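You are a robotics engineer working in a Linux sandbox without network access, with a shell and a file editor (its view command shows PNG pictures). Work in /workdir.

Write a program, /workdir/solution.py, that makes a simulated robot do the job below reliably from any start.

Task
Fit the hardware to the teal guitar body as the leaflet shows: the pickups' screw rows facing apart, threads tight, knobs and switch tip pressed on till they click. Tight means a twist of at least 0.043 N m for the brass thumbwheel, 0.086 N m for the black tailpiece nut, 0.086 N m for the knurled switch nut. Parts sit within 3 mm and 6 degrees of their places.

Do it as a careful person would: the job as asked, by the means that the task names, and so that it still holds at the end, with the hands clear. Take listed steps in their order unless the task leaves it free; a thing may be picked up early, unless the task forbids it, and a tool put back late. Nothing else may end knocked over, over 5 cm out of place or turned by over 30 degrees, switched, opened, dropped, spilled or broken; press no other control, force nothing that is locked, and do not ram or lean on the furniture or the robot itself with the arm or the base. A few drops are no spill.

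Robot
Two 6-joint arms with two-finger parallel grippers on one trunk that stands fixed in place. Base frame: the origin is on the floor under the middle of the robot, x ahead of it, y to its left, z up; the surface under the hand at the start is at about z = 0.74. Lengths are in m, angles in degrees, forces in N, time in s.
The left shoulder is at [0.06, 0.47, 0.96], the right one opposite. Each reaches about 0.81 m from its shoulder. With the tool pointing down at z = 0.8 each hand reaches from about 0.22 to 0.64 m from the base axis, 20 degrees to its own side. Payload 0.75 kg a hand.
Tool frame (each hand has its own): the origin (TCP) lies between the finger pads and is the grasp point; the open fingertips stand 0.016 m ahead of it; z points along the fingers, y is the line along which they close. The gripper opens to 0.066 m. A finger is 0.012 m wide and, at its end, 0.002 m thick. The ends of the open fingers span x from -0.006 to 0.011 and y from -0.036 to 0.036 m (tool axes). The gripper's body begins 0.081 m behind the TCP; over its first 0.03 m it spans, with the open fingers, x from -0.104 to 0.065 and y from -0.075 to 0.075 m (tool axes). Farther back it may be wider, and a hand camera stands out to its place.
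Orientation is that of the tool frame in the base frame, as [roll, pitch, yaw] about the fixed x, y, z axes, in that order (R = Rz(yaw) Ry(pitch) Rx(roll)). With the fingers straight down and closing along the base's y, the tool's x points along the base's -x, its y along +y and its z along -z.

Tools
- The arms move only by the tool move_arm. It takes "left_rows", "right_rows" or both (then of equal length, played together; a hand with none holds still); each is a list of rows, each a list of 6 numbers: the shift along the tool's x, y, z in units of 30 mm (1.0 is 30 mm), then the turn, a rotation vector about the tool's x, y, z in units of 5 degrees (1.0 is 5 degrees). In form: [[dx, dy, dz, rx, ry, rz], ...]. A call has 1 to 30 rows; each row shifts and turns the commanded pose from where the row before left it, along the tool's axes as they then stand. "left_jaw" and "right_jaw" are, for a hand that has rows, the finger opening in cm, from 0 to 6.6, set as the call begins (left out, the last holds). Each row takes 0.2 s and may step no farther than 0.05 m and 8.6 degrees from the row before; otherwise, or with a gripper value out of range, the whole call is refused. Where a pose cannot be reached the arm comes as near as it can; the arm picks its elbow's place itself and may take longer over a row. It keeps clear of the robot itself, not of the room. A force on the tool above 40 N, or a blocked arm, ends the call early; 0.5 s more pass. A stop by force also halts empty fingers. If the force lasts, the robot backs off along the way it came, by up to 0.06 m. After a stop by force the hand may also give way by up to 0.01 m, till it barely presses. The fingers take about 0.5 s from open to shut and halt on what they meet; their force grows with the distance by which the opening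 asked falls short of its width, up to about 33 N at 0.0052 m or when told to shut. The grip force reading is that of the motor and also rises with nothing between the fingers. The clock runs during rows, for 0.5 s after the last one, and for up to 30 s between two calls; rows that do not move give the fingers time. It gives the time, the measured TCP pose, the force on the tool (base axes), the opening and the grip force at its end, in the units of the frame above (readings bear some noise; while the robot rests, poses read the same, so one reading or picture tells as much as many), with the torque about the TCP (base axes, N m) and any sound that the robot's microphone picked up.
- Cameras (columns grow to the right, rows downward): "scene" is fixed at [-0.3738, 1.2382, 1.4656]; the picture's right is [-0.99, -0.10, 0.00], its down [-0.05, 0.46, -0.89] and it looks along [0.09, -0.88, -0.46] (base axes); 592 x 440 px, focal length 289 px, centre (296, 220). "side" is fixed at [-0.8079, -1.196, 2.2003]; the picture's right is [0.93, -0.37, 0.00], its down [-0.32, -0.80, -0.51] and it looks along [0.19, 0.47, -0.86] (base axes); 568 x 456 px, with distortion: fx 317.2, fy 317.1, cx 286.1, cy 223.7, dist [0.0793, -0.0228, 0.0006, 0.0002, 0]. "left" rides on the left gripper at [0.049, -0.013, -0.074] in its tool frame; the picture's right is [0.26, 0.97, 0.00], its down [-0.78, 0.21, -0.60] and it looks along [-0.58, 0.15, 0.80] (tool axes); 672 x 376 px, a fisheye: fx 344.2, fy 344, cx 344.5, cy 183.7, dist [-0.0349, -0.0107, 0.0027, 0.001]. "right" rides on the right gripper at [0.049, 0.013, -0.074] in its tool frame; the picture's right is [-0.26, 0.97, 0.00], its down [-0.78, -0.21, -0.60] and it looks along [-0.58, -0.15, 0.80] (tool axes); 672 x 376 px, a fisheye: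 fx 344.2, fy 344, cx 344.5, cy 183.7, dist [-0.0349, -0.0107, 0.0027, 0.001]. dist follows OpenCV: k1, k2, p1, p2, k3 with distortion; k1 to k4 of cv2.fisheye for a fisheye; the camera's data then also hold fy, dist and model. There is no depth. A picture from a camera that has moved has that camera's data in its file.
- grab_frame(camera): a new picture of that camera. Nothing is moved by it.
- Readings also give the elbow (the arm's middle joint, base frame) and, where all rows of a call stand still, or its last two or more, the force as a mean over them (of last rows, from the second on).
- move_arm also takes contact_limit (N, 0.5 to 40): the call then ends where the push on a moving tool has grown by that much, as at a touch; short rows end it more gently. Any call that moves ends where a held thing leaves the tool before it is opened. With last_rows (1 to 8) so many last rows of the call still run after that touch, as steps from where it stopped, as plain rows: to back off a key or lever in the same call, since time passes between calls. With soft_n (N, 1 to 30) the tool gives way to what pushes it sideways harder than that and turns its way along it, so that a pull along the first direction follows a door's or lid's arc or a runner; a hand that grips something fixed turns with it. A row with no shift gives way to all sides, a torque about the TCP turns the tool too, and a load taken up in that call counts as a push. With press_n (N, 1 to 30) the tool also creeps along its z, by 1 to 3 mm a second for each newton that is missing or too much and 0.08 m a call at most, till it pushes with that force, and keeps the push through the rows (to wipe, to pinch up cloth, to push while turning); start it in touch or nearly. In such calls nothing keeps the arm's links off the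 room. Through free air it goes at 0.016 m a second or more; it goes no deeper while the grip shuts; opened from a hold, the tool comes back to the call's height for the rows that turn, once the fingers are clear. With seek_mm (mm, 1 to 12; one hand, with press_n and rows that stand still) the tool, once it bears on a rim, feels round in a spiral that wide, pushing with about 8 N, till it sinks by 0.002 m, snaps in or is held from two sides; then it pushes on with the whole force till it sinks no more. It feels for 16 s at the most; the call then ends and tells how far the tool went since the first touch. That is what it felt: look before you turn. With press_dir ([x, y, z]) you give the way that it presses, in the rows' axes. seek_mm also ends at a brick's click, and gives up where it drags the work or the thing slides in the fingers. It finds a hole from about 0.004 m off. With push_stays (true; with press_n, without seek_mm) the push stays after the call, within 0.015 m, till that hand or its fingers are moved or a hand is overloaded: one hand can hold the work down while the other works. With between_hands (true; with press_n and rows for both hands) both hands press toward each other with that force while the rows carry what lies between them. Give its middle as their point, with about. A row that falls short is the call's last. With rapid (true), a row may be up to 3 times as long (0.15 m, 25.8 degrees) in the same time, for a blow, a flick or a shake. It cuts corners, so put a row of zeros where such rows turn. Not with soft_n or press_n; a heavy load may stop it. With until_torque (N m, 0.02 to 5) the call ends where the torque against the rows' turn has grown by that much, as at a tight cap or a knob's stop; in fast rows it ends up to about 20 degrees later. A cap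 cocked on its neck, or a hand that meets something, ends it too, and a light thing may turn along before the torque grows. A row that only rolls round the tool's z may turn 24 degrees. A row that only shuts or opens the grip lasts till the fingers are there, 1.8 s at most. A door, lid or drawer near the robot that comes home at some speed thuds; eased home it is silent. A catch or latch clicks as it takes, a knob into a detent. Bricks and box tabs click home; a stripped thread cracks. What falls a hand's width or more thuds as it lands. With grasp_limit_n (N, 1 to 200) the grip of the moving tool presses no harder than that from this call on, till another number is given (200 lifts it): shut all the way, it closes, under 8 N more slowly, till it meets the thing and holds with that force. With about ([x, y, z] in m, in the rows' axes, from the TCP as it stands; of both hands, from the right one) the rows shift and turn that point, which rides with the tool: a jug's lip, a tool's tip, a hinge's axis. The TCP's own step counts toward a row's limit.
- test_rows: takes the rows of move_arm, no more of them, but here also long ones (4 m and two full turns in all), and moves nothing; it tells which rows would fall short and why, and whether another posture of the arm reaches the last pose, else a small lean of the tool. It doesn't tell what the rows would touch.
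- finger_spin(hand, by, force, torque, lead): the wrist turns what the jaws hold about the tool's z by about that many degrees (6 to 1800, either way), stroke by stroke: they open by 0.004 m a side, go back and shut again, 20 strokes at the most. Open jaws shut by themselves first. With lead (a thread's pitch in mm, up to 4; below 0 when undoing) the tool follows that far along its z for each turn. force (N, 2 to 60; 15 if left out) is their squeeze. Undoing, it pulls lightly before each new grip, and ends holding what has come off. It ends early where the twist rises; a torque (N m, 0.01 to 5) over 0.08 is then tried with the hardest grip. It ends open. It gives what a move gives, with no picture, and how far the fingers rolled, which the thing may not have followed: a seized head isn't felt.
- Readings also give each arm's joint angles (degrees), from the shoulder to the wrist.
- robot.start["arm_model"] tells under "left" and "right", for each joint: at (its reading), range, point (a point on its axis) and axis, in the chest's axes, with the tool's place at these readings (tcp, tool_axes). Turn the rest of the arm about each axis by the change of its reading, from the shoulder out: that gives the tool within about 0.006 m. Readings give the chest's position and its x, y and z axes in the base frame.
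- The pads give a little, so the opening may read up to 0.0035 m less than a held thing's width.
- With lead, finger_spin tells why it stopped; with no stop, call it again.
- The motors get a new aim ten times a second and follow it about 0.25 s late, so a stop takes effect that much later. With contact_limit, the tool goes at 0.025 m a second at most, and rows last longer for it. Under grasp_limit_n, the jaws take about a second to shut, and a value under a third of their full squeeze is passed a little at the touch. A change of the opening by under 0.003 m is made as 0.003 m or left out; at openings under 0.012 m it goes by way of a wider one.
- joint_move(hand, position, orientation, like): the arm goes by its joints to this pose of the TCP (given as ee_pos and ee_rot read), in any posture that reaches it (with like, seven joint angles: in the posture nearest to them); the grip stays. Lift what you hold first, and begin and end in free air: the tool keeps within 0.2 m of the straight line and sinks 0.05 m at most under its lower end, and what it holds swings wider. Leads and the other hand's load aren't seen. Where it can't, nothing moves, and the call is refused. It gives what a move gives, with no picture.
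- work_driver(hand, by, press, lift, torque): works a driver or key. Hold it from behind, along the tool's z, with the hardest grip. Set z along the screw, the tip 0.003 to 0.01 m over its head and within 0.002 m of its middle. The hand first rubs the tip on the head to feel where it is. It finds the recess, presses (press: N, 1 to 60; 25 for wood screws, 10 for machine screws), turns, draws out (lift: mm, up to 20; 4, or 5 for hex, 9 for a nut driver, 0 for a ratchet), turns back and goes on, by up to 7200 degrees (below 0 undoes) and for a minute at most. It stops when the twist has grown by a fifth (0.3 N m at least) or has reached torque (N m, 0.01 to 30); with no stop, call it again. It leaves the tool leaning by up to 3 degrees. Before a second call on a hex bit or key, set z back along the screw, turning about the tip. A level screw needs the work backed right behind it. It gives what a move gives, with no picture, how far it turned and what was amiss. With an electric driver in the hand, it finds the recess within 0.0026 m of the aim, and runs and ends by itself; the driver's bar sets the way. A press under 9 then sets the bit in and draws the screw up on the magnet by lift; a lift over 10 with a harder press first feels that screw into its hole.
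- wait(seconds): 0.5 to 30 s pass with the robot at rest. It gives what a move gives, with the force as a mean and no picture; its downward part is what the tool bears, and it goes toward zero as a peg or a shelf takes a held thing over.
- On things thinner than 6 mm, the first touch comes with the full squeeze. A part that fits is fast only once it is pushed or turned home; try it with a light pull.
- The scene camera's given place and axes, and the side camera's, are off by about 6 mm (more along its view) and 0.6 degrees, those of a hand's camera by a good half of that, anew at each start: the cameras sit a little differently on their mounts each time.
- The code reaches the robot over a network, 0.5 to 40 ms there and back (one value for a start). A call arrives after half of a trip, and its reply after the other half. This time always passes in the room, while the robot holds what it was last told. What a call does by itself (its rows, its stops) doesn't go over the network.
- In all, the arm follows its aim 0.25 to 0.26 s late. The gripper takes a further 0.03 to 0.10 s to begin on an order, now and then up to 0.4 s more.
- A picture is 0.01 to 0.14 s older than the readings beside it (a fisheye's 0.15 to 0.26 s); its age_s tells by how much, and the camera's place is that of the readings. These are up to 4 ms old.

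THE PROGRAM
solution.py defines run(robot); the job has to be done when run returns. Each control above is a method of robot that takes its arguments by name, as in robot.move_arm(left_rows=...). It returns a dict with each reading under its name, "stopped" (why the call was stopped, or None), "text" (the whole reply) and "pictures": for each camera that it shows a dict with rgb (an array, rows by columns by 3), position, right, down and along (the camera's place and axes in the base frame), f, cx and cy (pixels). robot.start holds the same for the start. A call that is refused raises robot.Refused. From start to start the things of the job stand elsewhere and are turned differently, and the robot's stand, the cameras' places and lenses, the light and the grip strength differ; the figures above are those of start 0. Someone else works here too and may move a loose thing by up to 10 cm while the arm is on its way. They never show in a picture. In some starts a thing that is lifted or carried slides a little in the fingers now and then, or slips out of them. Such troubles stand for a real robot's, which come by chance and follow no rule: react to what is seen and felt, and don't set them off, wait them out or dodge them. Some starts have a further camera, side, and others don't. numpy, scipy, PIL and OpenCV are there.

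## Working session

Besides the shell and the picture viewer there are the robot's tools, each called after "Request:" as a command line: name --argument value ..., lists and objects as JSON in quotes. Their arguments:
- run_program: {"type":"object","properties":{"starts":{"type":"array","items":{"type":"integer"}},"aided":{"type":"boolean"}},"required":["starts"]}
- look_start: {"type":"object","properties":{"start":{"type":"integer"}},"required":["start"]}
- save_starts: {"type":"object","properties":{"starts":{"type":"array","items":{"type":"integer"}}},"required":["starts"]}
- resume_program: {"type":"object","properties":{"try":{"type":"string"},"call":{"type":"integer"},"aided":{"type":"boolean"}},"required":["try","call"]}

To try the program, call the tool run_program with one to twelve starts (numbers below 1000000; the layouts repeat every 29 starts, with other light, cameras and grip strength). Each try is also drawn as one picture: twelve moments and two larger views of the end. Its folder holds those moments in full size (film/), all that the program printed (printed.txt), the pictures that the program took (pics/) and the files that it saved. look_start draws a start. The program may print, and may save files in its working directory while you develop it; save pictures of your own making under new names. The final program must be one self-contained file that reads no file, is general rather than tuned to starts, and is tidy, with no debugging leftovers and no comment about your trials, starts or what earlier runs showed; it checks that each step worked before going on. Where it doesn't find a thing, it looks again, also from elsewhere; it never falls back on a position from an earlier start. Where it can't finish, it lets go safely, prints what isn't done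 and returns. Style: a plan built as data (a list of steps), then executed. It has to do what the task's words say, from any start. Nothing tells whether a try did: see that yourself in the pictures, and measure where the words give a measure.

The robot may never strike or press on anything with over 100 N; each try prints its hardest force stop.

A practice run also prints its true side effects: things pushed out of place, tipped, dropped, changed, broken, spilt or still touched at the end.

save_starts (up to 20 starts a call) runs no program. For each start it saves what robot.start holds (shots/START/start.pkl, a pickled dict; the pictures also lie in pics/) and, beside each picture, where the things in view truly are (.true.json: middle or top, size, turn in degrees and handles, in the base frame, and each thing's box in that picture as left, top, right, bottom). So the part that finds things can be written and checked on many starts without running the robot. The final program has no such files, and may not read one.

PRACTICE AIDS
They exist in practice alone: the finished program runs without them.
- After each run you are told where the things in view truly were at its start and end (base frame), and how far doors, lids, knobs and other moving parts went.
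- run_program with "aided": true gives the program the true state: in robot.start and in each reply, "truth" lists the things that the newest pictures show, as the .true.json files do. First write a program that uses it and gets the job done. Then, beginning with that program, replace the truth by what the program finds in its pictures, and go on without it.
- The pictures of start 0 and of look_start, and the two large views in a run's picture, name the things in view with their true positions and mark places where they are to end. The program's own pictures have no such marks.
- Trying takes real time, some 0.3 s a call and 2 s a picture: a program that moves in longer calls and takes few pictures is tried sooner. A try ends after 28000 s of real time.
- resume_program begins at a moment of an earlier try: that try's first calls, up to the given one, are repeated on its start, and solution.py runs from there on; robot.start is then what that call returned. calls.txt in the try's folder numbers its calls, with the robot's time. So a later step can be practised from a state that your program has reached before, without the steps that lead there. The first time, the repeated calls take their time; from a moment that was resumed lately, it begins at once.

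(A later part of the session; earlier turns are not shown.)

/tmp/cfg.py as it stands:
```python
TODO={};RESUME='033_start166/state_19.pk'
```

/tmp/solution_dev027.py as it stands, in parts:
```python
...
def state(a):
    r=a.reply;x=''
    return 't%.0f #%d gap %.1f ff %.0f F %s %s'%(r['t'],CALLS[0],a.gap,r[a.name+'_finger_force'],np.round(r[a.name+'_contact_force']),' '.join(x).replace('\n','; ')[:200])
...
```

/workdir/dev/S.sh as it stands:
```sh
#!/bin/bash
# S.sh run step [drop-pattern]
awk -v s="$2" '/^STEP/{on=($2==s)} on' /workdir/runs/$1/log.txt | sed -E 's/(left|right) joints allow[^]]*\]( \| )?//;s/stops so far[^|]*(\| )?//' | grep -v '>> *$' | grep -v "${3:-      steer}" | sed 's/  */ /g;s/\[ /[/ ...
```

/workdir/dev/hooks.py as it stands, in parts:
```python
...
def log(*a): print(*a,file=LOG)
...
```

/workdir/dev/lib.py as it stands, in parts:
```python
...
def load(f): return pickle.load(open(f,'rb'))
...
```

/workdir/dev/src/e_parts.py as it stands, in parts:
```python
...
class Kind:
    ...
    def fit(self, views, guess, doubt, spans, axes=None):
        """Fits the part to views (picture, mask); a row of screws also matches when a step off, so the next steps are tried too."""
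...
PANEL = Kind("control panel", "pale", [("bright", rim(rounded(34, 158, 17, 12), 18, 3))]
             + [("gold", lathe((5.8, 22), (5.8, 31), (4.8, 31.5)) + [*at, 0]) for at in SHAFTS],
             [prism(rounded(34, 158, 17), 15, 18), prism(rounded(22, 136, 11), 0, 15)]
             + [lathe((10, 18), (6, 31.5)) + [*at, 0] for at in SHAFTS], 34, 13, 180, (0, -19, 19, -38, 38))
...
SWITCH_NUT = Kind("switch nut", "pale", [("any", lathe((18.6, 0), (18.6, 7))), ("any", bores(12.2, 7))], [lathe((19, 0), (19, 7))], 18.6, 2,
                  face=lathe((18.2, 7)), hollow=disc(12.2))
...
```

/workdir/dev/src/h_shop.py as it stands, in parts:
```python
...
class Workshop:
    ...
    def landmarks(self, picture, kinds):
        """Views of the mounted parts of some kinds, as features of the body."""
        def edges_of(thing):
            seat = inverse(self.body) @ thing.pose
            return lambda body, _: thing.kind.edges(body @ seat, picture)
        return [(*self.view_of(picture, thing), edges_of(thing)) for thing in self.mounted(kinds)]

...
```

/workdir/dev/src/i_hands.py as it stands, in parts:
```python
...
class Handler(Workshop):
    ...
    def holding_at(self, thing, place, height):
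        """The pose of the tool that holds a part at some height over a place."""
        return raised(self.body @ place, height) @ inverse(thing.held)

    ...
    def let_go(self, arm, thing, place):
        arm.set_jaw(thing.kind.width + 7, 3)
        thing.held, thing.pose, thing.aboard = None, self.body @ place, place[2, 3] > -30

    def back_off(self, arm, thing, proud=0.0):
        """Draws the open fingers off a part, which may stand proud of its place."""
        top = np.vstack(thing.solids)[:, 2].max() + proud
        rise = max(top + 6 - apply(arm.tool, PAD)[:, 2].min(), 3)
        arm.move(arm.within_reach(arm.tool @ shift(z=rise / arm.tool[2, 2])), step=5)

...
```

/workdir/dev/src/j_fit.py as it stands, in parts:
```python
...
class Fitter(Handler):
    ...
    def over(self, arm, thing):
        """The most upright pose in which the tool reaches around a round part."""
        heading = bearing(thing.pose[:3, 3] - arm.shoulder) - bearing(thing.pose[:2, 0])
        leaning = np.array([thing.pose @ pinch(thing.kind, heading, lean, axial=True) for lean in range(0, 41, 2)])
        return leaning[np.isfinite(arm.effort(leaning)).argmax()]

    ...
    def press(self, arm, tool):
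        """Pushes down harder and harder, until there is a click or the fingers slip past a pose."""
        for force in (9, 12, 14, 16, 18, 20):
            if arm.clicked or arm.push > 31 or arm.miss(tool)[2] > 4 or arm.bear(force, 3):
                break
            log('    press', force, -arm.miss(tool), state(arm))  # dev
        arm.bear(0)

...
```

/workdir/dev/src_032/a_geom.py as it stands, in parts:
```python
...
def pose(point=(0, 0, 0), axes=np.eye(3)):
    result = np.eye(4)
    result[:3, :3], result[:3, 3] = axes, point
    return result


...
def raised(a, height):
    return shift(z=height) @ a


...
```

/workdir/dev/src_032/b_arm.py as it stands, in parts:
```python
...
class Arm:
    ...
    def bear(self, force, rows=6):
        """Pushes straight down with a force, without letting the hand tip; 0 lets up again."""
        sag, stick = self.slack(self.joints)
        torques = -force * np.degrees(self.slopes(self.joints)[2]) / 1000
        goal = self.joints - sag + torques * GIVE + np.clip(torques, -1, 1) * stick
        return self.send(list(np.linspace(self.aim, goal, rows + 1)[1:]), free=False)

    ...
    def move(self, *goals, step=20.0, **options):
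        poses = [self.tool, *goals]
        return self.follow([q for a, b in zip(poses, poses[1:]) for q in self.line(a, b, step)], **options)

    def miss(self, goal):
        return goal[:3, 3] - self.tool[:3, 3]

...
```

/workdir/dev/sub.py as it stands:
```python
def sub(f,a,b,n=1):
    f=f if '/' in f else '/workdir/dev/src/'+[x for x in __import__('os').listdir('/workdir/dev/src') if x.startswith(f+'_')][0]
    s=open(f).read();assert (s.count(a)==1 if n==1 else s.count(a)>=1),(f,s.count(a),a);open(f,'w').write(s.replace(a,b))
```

```bash
cd /workdir; grep -h "released" runs/029*/log.txt runs/03[0-3]*/log.txt | sed -E 's/.*p[0-9]+ ([a-z ]+) \[ *([^ ]+) +([^ ]+) +([^ ]+).*\] (.*)/\1,\4,\5/' | awk -F, '$2<-3{print}' | sort | tr '\n' ';'; cat > /tmp/e1.py <<'E'
from sub import sub
sub('b','''        self.clicked |= any(sound in reply.get("text", "") for sound in ("snap", "click"))
''','''        for sound in re.findall(r"\\b(snap|click|pop)\\b", " ".join(re.findall(r"heard: .*", reply.get("text", "")))):
            self.clicked = sound != "pop"
''')
sub('a','import itertools\n','import itertools\nimport re\n')
sub('j','''    def press(self, arm, tool):
        """Pushes down harder and harder, until there is a click or the fingers slip past a pose."""
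''','''    def press(self, arm, tool, last=0):
        """Pushes down harder and harder, until there is a click or the fingers slip past a pose; then lets up to a last force."""
''')
sub('j','''state(arm))  # dev
        arm.bear(0)
''','''state(arm))  # dev
        arm.bear(last)
''')
sub('j','''        """Presses a part home with the ends of the shut fingers."""
        axes, arm.clicked = self.over(arm, thing)[:3, :3], False
''','''        """Presses a part home with the ends of the shut fingers, or just square on its seat if it has clicked already."""
        axes, arm.clicked = self.over(arm, thing)[:3, :3], thing.clicked
''')
sub('j','''        self.press(arm, tool)
        thing.clicked = arm.clicked
        arm.move(raised(arm.tool, 10), step=5)
''','''        log('    touch', -arm.miss(tool), state(arm))  # dev
        if thing.clicked:
            arm.bear(6, 3)
            log('    square', -arm.miss(tool), state(arm))  # dev
        self.press(arm, tool)
        arm.move(raised(arm.tool, 10), step=5)
        log('    thumbed', state(arm))  # dev
        thing.clicked = arm.clicked
''')
sub('j','''                self.press(arm, self.holding_at(thing, place, 0))
            thing.clicked = step.push and arm.clicked
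            self.let_go(arm, thing, place)
            self.back_off(arm, thing, step.floor)
''','''                self.press(arm, self.holding_at(thing, place, 0), 5)
            self.let_go(arm, thing, place)
            self.back_off(arm, thing, step.floor)
            thing.clicked = step.push and arm.clicked
''')
sub('j','if step.push and not thing.clicked:\n            self.thumb','if step.springs or step.push and not thing.clicked:\n            self.thumb')
sub('j','if step.torque or not thing.started:','if step.torque or step.push or not thing.started:')
sub('h','''            spans = {PANEL: (8, 5, 3, 2), SWITCH_NUT: (3, 2)}.get(host, (20, 14, 8, 5, 3, 2))
            refined = fit(self.landmarks(picture, (host,)), found.pose if found.sound else self.body, (2, 2, 0.8, 0.15, 0.15, 0.4), spans)
''','''            spans, doubt = {PANEL: ((8, 5, 3, 2), 0.8), SWITCH_NUT: ((3, 2), 0.2)}.get(host, ((20, 14, 8, 5, 3, 2), 1))
            refined = fit(self.landmarks(picture, (host,)), found.pose if found.sound else self.body,
                          doubt * np.array([2, 2, 1, 0.18, 0.18, 0.5]), spans)
''')
E
PYTHONPATH=dev:$PYTHONPATH python3 /tmp/e1.py; python3 - <<'E'
import pickle,glob
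for f in glob.glob('/workdir/runs/033_start155/052r.pkl'):print(repr(pickle.load(open(f,'rb'))['read']['text'][-300:]))
E
grep -n "heard" runs/032_start166/log.txt | head -3; dev/S.sh 029_start138 19 | tail -6
```

```text
bridge,-3.2,82/107;output jack,-3.1,77/114;output jack,-3.1,77/114;output jack,-3.2,77/114;output jack,-3.2,77/114;output jack,-3.4,77/114;output jack,-3.6,77/114;pickup,-3.2,151/194;switch tip,-5.,18/29;switch tip,-6.8,31/31;"_gap: 0.0658\nright_finger_force: 0.1\nright_joint angles: [35.8, 44.4, 0.0, 51.4, 0.3, 76.9, 2.1]\nright_elbow: [0.2652, -0.322, 1.1329]\nright joints allow a turn about the tool's z of: [170.0, -170.0]\nchest position: [-0.0, -0.0, 0.9599]\nchest axes: [[1.0, 0.0, 0.0], [0.0, 1.0, 0.0], [0.0, 0.0, 1.0]]"
771:        #1000 >> heard: snap
823:        #1052 >> heard: snap
860:        #1087 >> heard: snap
 body [0.89 1.03 -0.71 -0.01 -0.09 1.22] 44 51
 host [0.25 1.93 -0.52 -0. -0.11 1.46] 11 19
 released p156 switch tip [-0.2 -1.4 -6.8 0.2 -0.2 0.] 31/31
 truth []
== saved 19 call 1281
END fails [] t2242
```

```bash
cd /workdir; ls; ls dev; wc -l dev/src/*.py; cat dev/go.sh dev/mk.sh; cat dev/x7.py
```

```text
dev
pics
runs
shots
solution.py
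start0
L.sh
S.sh
V.pkl
V2.pkl
al.py
arm1.py
b1.py
cal1.py
cal2.py
cam.py
d1.py
d2.py
d3.py
d4.py
d5.py
e1.py
e2.py
explore_base.py
fing.py
gba.py
gba2.py
geo.py
go.sh
groups.pk
hooks.py
idj.py
idj2.py
idj3.py
kin.py
kin0.py
lay.py
leafposes.txt
leafrect.py
lib.py
m.json
mc.py
mc2.py
mk.sh
mont.py
nr.py
p1.py
p2.py
p3.py
p4.py
par.sh
pl.py
plan_leaf.py
q1.py
q2.py
src
src_020
src_023
src_024
src_025
src_027
src_029
src_030
src_032
st.py
sub.py
t1.py
t10.py
t2.py
t3.py
t4.py
t5.py
t6.py
t7.py
t8.py
t9.py
u1.py
u2.py
u3.py
u4.py
u5.py
u6.py
v.py
w.py
w1.py
w2.py
w3.py
w4.py
w5.py
w6.py
w7.py
w8.py
x1.py
x2.py
x3.py
x4.py
x5.py
x6.py
x7.py
xt.py
y1.py
y2.py
y3.py
    93 dev/src/a_geom.py
   269 dev/src/b_arm.py
   230 dev/src/c_vision.py
   126 dev/src/d_body.py
   171 dev/src/e_parts.py
   110 dev/src/f_search.py
   204 dev/src/g_plan.py
   258 dev/src/h_shop.py
   207 dev/src/i_hands.py
   276 dev/src/j_fit.py
    61 dev/src/k_plan.py
  2005 total
#!/bin/bash
# go.sh TODO-dict [resume-file] [experiment]
cd /workdir; echo "TODO=$1;RESUME='$2';EXPERIMENT='$3'" > /tmp/cfg.py; dev/mk.sh dev/hooks.py /tmp/cfg.py dev/x7.py
#!/bin/bash
cd /workdir; cat dev/src/*.py "$@" > solution.py; python3 -c "import ast;ast.parse(open('solution.py').read())"
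import traceback
def drop(s,step,lean,axis):
    """Takes a part, tilts it and lets it fall; then looks at it from several sides."""
    thing=s.loose(step.kind);k=thing.kind
    leg=Target(s.arms,s.relief(thing),k,[raised(thing.pose,60)]).best_leg(thing.pose)
    arm=leg.arm;s.take_turn(arm)
    seen=nearest_alike(k,s.inspect(arm,thing,leg.start@leg.approach),leg.start);s.pick(thing,leg,seen)
    spot=min(s.vacant(thing) or [seen[:3,3]],key=lambda p:np.linalg.norm(p-[400,-330*arm.side,740])) if k.radius<20 else seen[:3,3]
    here=arm.tool;best=None
    for a in (lean,lean-8,lean-16):
      for h in range(0,360,30):
        for sg in (1,-1):
            t=tool_pose(spot*[1,1,0]+[0,0,TABLE+k.height/2+16+lean*.35],h)@(turn(y=sg*a) if axis=='y' else turn(x=sg*a));e=arm.effort(t)
            if np.isfinite(e) and (best is None or e<best[0]):best=(e,t)
      if best:break
    arm.travel(best[1],s.hang(thing),rest=1);arm.set_jaw(k.width+14,6);thing.pose,thing.held=arm.tool@thing.held,None
    log('  dropped',k.name,state(arm));s.free_hand();s.robot.wait(seconds=4)
    def truth():return [(t['centre'],t['tilt']) for t in LAST[0].get('truth') or [] if t['name'].endswith(k.name.split()[-1])]
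    for attempt in range(4):
        try:
            s.things.remove(thing);thing=s.find(k,[thing.pose]);log('  found',key(thing.kind),thing.pose[:3,3],truth())
            arm,place=s.bring(thing,PLAN[11].seat@step.seat if step.hosts else step.seat,step);log('  BROUGHT',truth());s.free_hand(thing);s.look(arm);log('  after',truth());thing.fitted=True;return
        except Trouble as e:log('TROUBLE',e,truth());s.free_hand(thing)
def run(robot):
    s=Fitter(Counted(robot),[x.kind for x in PLAN]);n=int(os.getcwd().split('start')[-1])
    todo=TODO.get(n,range(len(PLAN)))
    if RESUME:restore(s,'/workdir/runs/'+RESUME);s.arms[0].anchor();s.arms[1].anchor();log('== saved stock')
    else:s.calibrate();s.take_stock();save(s,'stock')
    fails=[]
    for i in todo:
        if isinstance(i,tuple):
            log('DROP',i)
            try:drop(s,PLAN[i[0]],*i[1:])
            except Exception as e:
                log('FAILED',i,traceback.format_exc())
                try:s.free_hand()
                except Exception:pass
                for t in s.things:t.held=None
            continue
        st=PLAN[i];log('STEP',i,st.title,'t%.0f'%s.busy.reply['t'])
        try:
            s.carry_out(st)
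        except Exception as e:
            log('FAILED',i,e if isinstance(e,(Trouble,Hopeless)) else traceback.format_exc());fails.append(i)
            try:s.free_hand()
            except Exception:pass
            for t in s.things:t.held=None
            if len(fails)>2:break
        log('  truth',truth_of(s,st.kind.name.split()[-1]));save(s,i)
    for a in s.arms:a.park()
    log('END fails',fails,'t%.0f'%LAST[0].get('t',0))
```

```bash
cd /workdir; cat dev/src/j_fit.py dev/src/k_plan.py
```

```text
# ---------------------------------------------------------------- fitting

def seated(kind, found, place, allowance=0.0):
    """Whether a part seen at one pose sits at another, or by no more than an allowance above it.

    The switch plate can lie flat so near the switch only if it is around it.
    """
    x, y, z, _, _, angle = offset(place, found)
    return np.hypot(x, y) < (7 if kind is PLATE else 2.2) and z < 2.5 + allowance and tilt(found) < 4 and abs(angle) < 4


class Fitter(Handler):
    """Carries out the steps of the plan."""

    def sink(self, arm, thing, place, step):
        """Lets a held part that has begun to enter its place slide on down."""
        if self.height(arm, thing, place) < step.entry - 1 and not (step.push and arm.clicked):
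            arm.settle(self.holding_at(thing, place, step.floor - 0.5), across=2.5, height=1.0, tries=3)
            log('    down', offset(self.body @ place, arm.tool @ thing.held), state(arm))  # dev
            arm.anchor()
            self.check_grip(arm, thing)

    def insert(self, arm, thing, place, step):
        """Lowers a held part into its place as far as it slides; where it lands on a rim, feels about and then looks again."""
        clear, deep, arm.clicked = step.entry + (19 if step.peek else 14), max(step.entry - 4, step.floor), False
        for attempt in range(3):
            seen = self.hover(arm, thing, self.beside(arm, thing, place) if step.peek else place, clear, step.hosts)
            if not seen or arm.solve(self.holding_at(thing, place, step.entry))[1] > REACH + 6:
                raise Trouble(f"the {thing.kind.name} lies badly in the fingers")
            if step.peek:
                arm.move(self.holding_at(thing, place, clear - 1), step=8)
                arm.settle(self.holding_at(thing, place, clear - 2), across=1.2, height=2, tries=3)
            arm.move(self.holding_at(thing, place, step.entry + 6), step=6)
            arm.settle(self.holding_at(thing, place, step.entry + 2), across=0.4, height=1.0, tries=6)
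            log('    over', offset(self.body @ place, arm.tool @ thing.held), state(arm))  # dev
            arm.settle(self.holding_at(thing, place, deep), across=1.5, height=1.0)
            log('    in', offset(self.body @ place, arm.tool @ thing.held), state(arm))  # dev
            self.check_grip(arm, thing)
            if self.height(arm, thing, place) > step.entry + 3.5 and attempt < 2:
                continue
            if self.height(arm, thing, place) < (step.entry + deep) / 2:
                self.sink(arm, thing, place, step)
            if self.height(arm, thing, place) > min(step.low, (step.entry + deep) / 2) and not (step.push and arm.clicked):
                self.look(arm)  # dev
                if not arm.send([arm.aim] * 2, press_n=4, seek_mm=2 + attempt, press_dir=(-arm.tool[2, :3]).tolist()):
                    arm.anchor()
                log('    seek', offset(self.body @ place, arm.tool @ thing.held), state(arm))  # dev
                arm.bear(0, 2)
                self.check_grip(arm, thing)
                if apart(arm.tool @ thing.held, self.body @ place) < 4.5:
                    self.sink(arm, thing, place, step)
            if step.push and arm.clicked or self.entered(arm, thing, place, step):
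                return
        raise Trouble(f"the {thing.kind.name} would not go into its place")

    def entered(self, arm, thing, place, step):
        """Whether a held part has gone in. A nut goes in too little to tell, so it is turned onto its thread and given a light pull."""
        if apart(arm.tool @ thing.held, self.body @ place) > 3.5:
            return False
        if step.torque and step.entry - step.floor < 4:
            axis = shift(*(arm.tool @ thing.held)[:3, 3])
            tools = [raised(axis @ turn(z=-angle), -1.5) @ inverse(axis) @ arm.tool for angle in (7, 14, 21)]
            arm.follow([arm.solve(tool)[0] for tool in tools], free=False)
            level = arm.tool[2, 3]
            log('    turned', offset(self.body @ place, arm.tool @ thing.held), state(arm))  # dev
            arm.bear(-4, 4)
            log('    pulled', offset(self.body @ place, arm.tool @ thing.held), state(arm))  # dev
            self.check_grip(arm, thing)
            if arm.tool[2, 3] > level + 6:
                return False
            arm.bear(0, 2)
            thing.turned = 21.0
            return True
        return self.height(arm, thing, place) < step.low

    def over(self, arm, thing):
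        """The most upright pose in which the tool reaches around a round part."""
        heading = bearing(thing.pose[:3, 3] - arm.shoulder) - bearing(thing.pose[:2, 0])
        leaning = np.array([thing.pose @ pinch(thing.kind, heading, lean, axial=True) for lean in range(0, 41, 2)])
        return leaning[np.isfinite(arm.effort(leaning)).argmax()]

    def stance(self, arm, thing, rise):
        """Where the hand stands to turn a part, and between which angles its last joint can then roll.

        The pads lie beside the wrist's axis, so only short strokes hold a part in their middle; the deepest grip needs that.
        """
        kind, relief, tool = thing.kind, self.relief(thing), raised(self.over(arm, thing), rise)
        angles = np.arange(-156, 157, 3) * -arm.side
        tools = np.array([tool @ turn(z=arm.side * (angle - arm.solve(tool)[0][5])) for angle in angles])
        margin = 2 * rise
        room = np.minimum(*(relief.clearance(tools @ shift(x=-3), kind.width + spare, thing.pose[2, 3] + 1 + margin) for spare in (0, 8)))
        runs = ndimage.label(ndimage.binary_erosion(room > margin, iterations=2, border_value=1) & (abs(tools[:, 2, 1]) < 0.14))[0]
        if not runs.any():
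            raise Hopeless(f"there is no room to turn the {kind.name}")
        run = np.flatnonzero(runs == np.bincount(runs)[1:].argmax() + 1)
        run = run if rise else run[abs(run - run.mean()) < 12.1]
        centre = shift(*-3 * tools[run, :3, 0].mean(0)) @ tools[run[len(run) // 2]]
        return centre, angles[run[-1]], angles[run[0]]

    def strokes(self, arm, thing, step, rise):
        """Turns a part stroke by stroke, gripping it by rise over its deepest grip; yields how far each got and whether it met the twist."""
        centre, start, end = self.stance(arm, thing, rise)
        kind, sweep = thing.kind, abs(end - start)
        log('    strokes', start, end, 'lean %.0f' % (180 - tilt(centre)), 'rise', rise)  # dev
        above = centre @ shift(z=kind.grip + rise - kind.height - step.floor * max(1 - thing.turned / step.thread, 0) - 4)
        arm.move(above, jaw=kind.width + 9)
        arm.settle(above, across=1.2, height=3, tries=2)
        arm.settle(centre, across=1.0, height=2)
        for count in range(90):
            if arm.roll(start, 2 * (count > 0), jaw=kind.width + 8, until_torque=0.3):
                raise Trouble(f"the fingers met something beside the {kind.name}")
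            arm.settle(centre, across=2, height=2.4, tries=5)
            if np.linalg.norm(arm.miss(centre)) > 4.5:
                raise Trouble(f"the fingers did not get around the {kind.name}")
            before, slow = arm.joints[5], thing.turned + sweep > 0.8 * step.thread
            stopped = arm.roll(end, 4, min(sweep / 8, 8) if slow else 20, jaw=0, until_torque=1.25 * step.torque, free=False)
            stroke, tight = abs(arm.joints[5] - before), bool(stopped) and "torque" in stopped
            thing.turned += stroke * self.gripping(arm, kind)
            log('    stroke', round(thing.turned), 'T' * tight, -arm.miss(centre), arm.torques()[5].round(2), state(arm))  # dev
            yield stroke / min(sweep, 55), tight
        raise Trouble(f"the {kind.name} does not turn")

    def screw(self, arm, thing, step):
        """Runs a part down its thread with a high grip, then tightens it with a deep one till the twist has risen in three strokes running."""
        kind = thing.kind
        if thing.turned < 0.6 * step.thread and not thing.firm:
            for _, tight in self.strokes(arm, thing, step, 2.5):
                if tight or thing.turned > 0.7 * step.thread or not self.gripping(arm, kind):
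                    break
            arm.set_jaw(kind.width + 8, 3)
            self.back_off(arm, thing, step.floor * max(1 - thing.turned / step.thread, 0))
        for share, tight in self.strokes(arm, thing, step, 0):
            if not self.gripping(arm, kind):
                thing.escapes += 1
                if thing.turned < 360 or thing.escapes % 3 == 0:
                    thing.turned, thing.firm = 0.0, 0
                raise Trouble(f"the fingers lost the {kind.name}")
            thing.firm = (thing.firm + 1 if share < 0.72 else 1) if tight else 0
            if thing.firm >= 3:
                break
            if thing.turned > 1.7 * step.thread and not tight:
                thing.turned, thing.spins = 0.0, True
                raise Trouble(f"the {kind.name} is not on its thread")
        arm.set_jaw(kind.width + 8, 3)
        self.back_off(arm, thing)

    def press(self, arm, tool, last=0):
        """Pushes down harder and harder, until there is a click or the fingers slip past a pose; then lets up to a last force."""
        for force in (9, 12, 14, 16, 18, 20):
            if arm.clicked or arm.push > 31 or arm.miss(tool)[2] > 4 or arm.bear(force, 3):
                break
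            log('    press', force, -arm.miss(tool), state(arm))  # dev
        arm.bear(last)

    def thumb(self, arm, thing, step):
        """Presses a part home with the ends of the shut fingers, or just square on its seat if it has clicked already."""
        axes, arm.clicked = self.over(arm, thing)[:3, :3], thing.clicked
        lowest = 3.5 - 3.5 * np.clip(axes[2, 0] / 0.15, -1, 1)
        tool = pose(apply(thing.pose, [0, 0, thing.kind.height]), axes) @ shift(-lowest, 0, -FINGERTIP)
        arm.travel(raised(tool, 16), jaw=0, rest=2)
        arm.settle(raised(tool, step.floor + 3), across=0.8, height=1.0)
        arm.settle(tool, across=2, height=1.0, tries=2)
        log('    touch', -arm.miss(tool), state(arm))  # dev
        if thing.clicked:
            arm.bear(6, 3)
            log('    square', -arm.miss(tool), state(arm))  # dev
        self.press(arm, tool)
        arm.move(raised(arm.tool, 10), step=5)
        log('    thumbed', state(arm))  # dev
        thing.clicked = arm.clicked
        if not thing.clicked:
            raise Trouble(f"the {thing.kind.name} did not click")

    def examine(self, arm, thing, step):
        """Looks at a part's place from one side and then from another; yields the views so far."""
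        point, views = thing.pose[:3, 3], []
        tools = [tool for tool in (vantage(arm, point, 135, heading) for heading in (0, 70, -70)) if tool is not None]
        close = np.linalg.norm(arm.tool[:3, 3] - point) < 60
        first = arm.within_reach(arm.tool @ shift(x=15, z=-45)) if close else tools[0]
        for tool in (first, min(tools, key=lambda tool: tool[:3, 0] @ first[:3, 0])):
            arm.travel(tool, jaw=OPEN, rest=1)
            picture, body = self.look(arm), self.body
            self.locate_body(picture, thing.pose[:3, 3], () if step.peek else step.hosts)
            for earlier, _ in views:
                earlier.camera = self.body @ inverse(body) @ earlier.camera
            views.append(self.view_of(picture, thing))
            yield views

    def review(self, arm, thing, step):
        """Checks that a part lies in its place; where the pictures are not clear, a felt twist or a click is proof enough."""
        kind = thing.kind
        for views in self.examine(arm, thing, step):
            found = kind.fit(views, thing.pose, (1, 1, 3, 2, 2, 1.5) if kind.period else (1, 1, 3, 1, 1, 0.1), (12, 8, 5, 3, 2))
            note('released', views[-1][0], kind, thing.pose, found)  # dev
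            if found.quality > 0.45 and seated(kind, found.pose, thing.pose):
                x, y, _, _, _, angle = offset(thing.pose, found.pose)
                if kind in (RING, PANEL):
                    thing.pose = thing.pose @ shift(x, y) @ turn(z=angle)
                return
        if thing.turned < 0.9 * step.thread and (found.quality > 0.6 or not (step.torque or thing.clicked)):
            thing.turned, thing.firm = 0.0, 0
            raise Trouble(f"the {kind.name} does not sit in its place")

    def relocate(self, thing, step):
        """Looks where the body and a part are after a mishap: in or on its place, or anywhere else."""
        kind, seat, last = thing.kind, self.seat_of(step), thing.pose
        if apart(last, self.body @ seat) < 50:
            self.look_at(apply(self.body, [*0.6 * seat[:2, 3], 0]), 0)
            thing.pose = min(thing.pose, last, key=lambda where: apart(where, self.body @ seat))
        if apart(thing.pose, self.body @ seat) < 20 and not kind.righted:
            last = inverse(self.body) @ thing.pose
            place = nearest_alike(kind, seat, last)
            thing.pose, thing.aboard = self.body @ place, True
            arm = self.nearer_arm(thing.pose[:3, 3])
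            self.take_turn(arm)
            if thing.turned:
                next(self.examine(arm, thing, step))
                thing.started = True
                return thing
            *_, views = self.examine(arm, thing, step)
            guesses = [raised(place, height) for height in (0, step.floor, step.entry)] + [last]
            guesses += [raised(place, step.entry / 2) @ turn(x=angle) for angle in (-12, 12) if kind.period]
            fits = [kind.fit(views, self.body @ guess, (3, 3, 4, 6, 6, 4 if kind.period else 0.1), (16, 12, 8, 5, 3, 2)) for guess in guesses]
            found = max(fits, key=lambda each: each.matched)
            note('relocated', views[-1][0], kind, thing.pose, found)  # dev
            threaded = step.torque and apart(found.pose, thing.pose) < 5.5 and not thing.spins
            if found.quality > (0.3 if threaded and thing.escapes < 3 else 0.5):
                if step.torque:
                    thing.started = threaded
                else:
                    thing.started = seated(kind, found.pose, thing.pose, step.floor if step.push and not thing.clicked else 0)
                if not thing.started:
                    thing.pose, thing.clicked, thing.spins = found.pose, False, False
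                return thing
        self.things.remove(thing)
        likely = [thing.pose] if thing.source is None else [thing.pose, self.body @ thing.source]
        return self.find(step.kind, likely)

    def seat_of(self, step):
        return inverse(self.body) @ self.mounted(step.hosts[:1])[0].pose @ step.seat if step.hosts else step.seat

    def fit_part(self, thing, step):
        if step.draw:
            self.draw_near(self.seat_of(step))
        if not thing.started:
            arm, place = self.bring(thing, self.seat_of(step), step)
            self.insert(arm, thing, place, step)
            if step.springs:
                self.press(arm, self.holding_at(thing, place, 0), 5)
            self.let_go(arm, thing, place)
            self.back_off(arm, thing, step.floor)
            thing.clicked = step.push and arm.clicked
        if step.torque:
            self.screw(self.busy, thing, step)
        if step.springs or step.push and not thing.clicked:
            self.thumb(self.busy, thing, step)
        if step.torque or step.push or not thing.started:
            self.review(self.busy, thing, step)
        thing.fitted = True

    def carry_out(self, step):
        """Fits the next part, starting over where something goes wrong."""
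        thing = self.loose(step.kind)
        for attempt in range(10):
            try:
                if thing not in self.things:
                    thing = self.find(step.kind)
                elif attempt:
                    thing = self.relocate(thing, step)
                return self.fit_part(thing, step)
            except (Trouble, ValueError, LookupError, cv2.error) as trouble:
                print(f"{step.title}: {trouble}")
                log('' if isinstance(trouble, Trouble) else 'BUG ' + __import__('traceback').format_exc())  # dev
                log('TROUBLE', trouble, state(self.busy))  # dev
                self.free_hand(thing)
        raise Hopeless(f"the {step.kind.name} could not be fitted")


# ---------------------------------------------------------------- the plan

@dataclass
class Step:
    title: str
    kind: Kind
    seat: np.ndarray        # where the part ends, in the frame of the body or of its first host
    entry: float            # height over the seat at which it starts to enter
    floor: float = 0.0      # height over the seat at which the fingers let go of it or start to press
    torque: float = 0.0     # the twist that counts as tight, N m
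    thread: float = 2160.0  # about how far it turns until then
    push: bool = False      # to be pressed on until it clicks
    springs: bool = False   # it jumps off if let go before the click, so it is pressed while held
    hosts: tuple = ()       # the mounted parts that show where it goes, the plainest first
    peek: bool = False      # it would hide its host from the camera, so it is first held beside it
    draw: bool = False      # the body is first swung nearer, if the seat is far

    @property
    def care(self):
        return 6 if self.torque else 2.5 if self.push else 1.5

    @property
    def low(self):
        """The height over the seat under which the part has surely gone in."""
        return self.floor + (2.5 if self.push else 4)


PLAN = [
    Step("bridge pickup", PICKUP, CAVITIES[0] @ turn(z=180) @ shift(z=-12), 12),
    Step("neck pickup", PICKUP, CAVITIES[1] @ shift(z=-12), 12),
    *(Step(f"pickup ring {n}", RING, at, 12) for n, at in enumerate(CAVITIES, 1)),
    *(Step(f"thumbwheel {n}", WHEEL, at @ shift(z=1.8), 19.5, 5.2, torque=0.043) for n, at in enumerate(POSTS, 1)),
    Step("bridge", BRIDGE, shift(-58, 0, 9.8), 12.5),
    Step("tailpiece", TAILPIECE, shift(-108, 0, 1.5), 17),
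    *(Step(f"tailpiece nut {n}", CAP_NUT, at @ shift(z=9), 9, 6, torque=0.086) for n, at in enumerate(STUDS, 1)),
    Step("output jack", JACK, JACK_HOLE @ shift(z=-14), 14, 4),
    Step("control panel", PANEL, SLOT @ turn(z=90) @ shift(z=-15.5), 15.5, 3),
    *(Step(f"knob {n}", KNOB, shift(*at, 21), 10, 3, push=True, hosts=(PANEL,)) for n, at in enumerate(SHAFTS, 1)),
    Step("pickguard", GUARD, shift(93.6, -80.3, 6.7) @ turn(z=-90), 8.5),
    Step("switch plate", PLATE, shift(), 10.5, 3, hosts=(TOGGLE,), peek=True, draw=True),
    Step("switch nut", SWITCH_NUT, shift(z=2), 8.7, 6, torque=0.086, hosts=(PLATE,)),
    Step("switch tip", TIP, shift(z=15), 8, 3, push=True, springs=True, hosts=(PLATE, SWITCH_NUT)),
]


def run(robot):
    fitter, remaining = Fitter(robot, [step.kind for step in PLAN]), list(PLAN)
    try:
        fitter.calibrate()
        fitter.take_stock()
        while remaining:
            fitter.carry_out(remaining[0])
            remaining.pop(0)
    except (Trouble, Hopeless) as reason:
        print(f"Stopped: {reason}.")
    with contextlib.suppress(Trouble):
        fitter.free_hand()
        fitter.busy.park()
    print("Not done: " + ", ".join(step.title for step in remaining) if remaining else "All the hardware is fitted.")
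```

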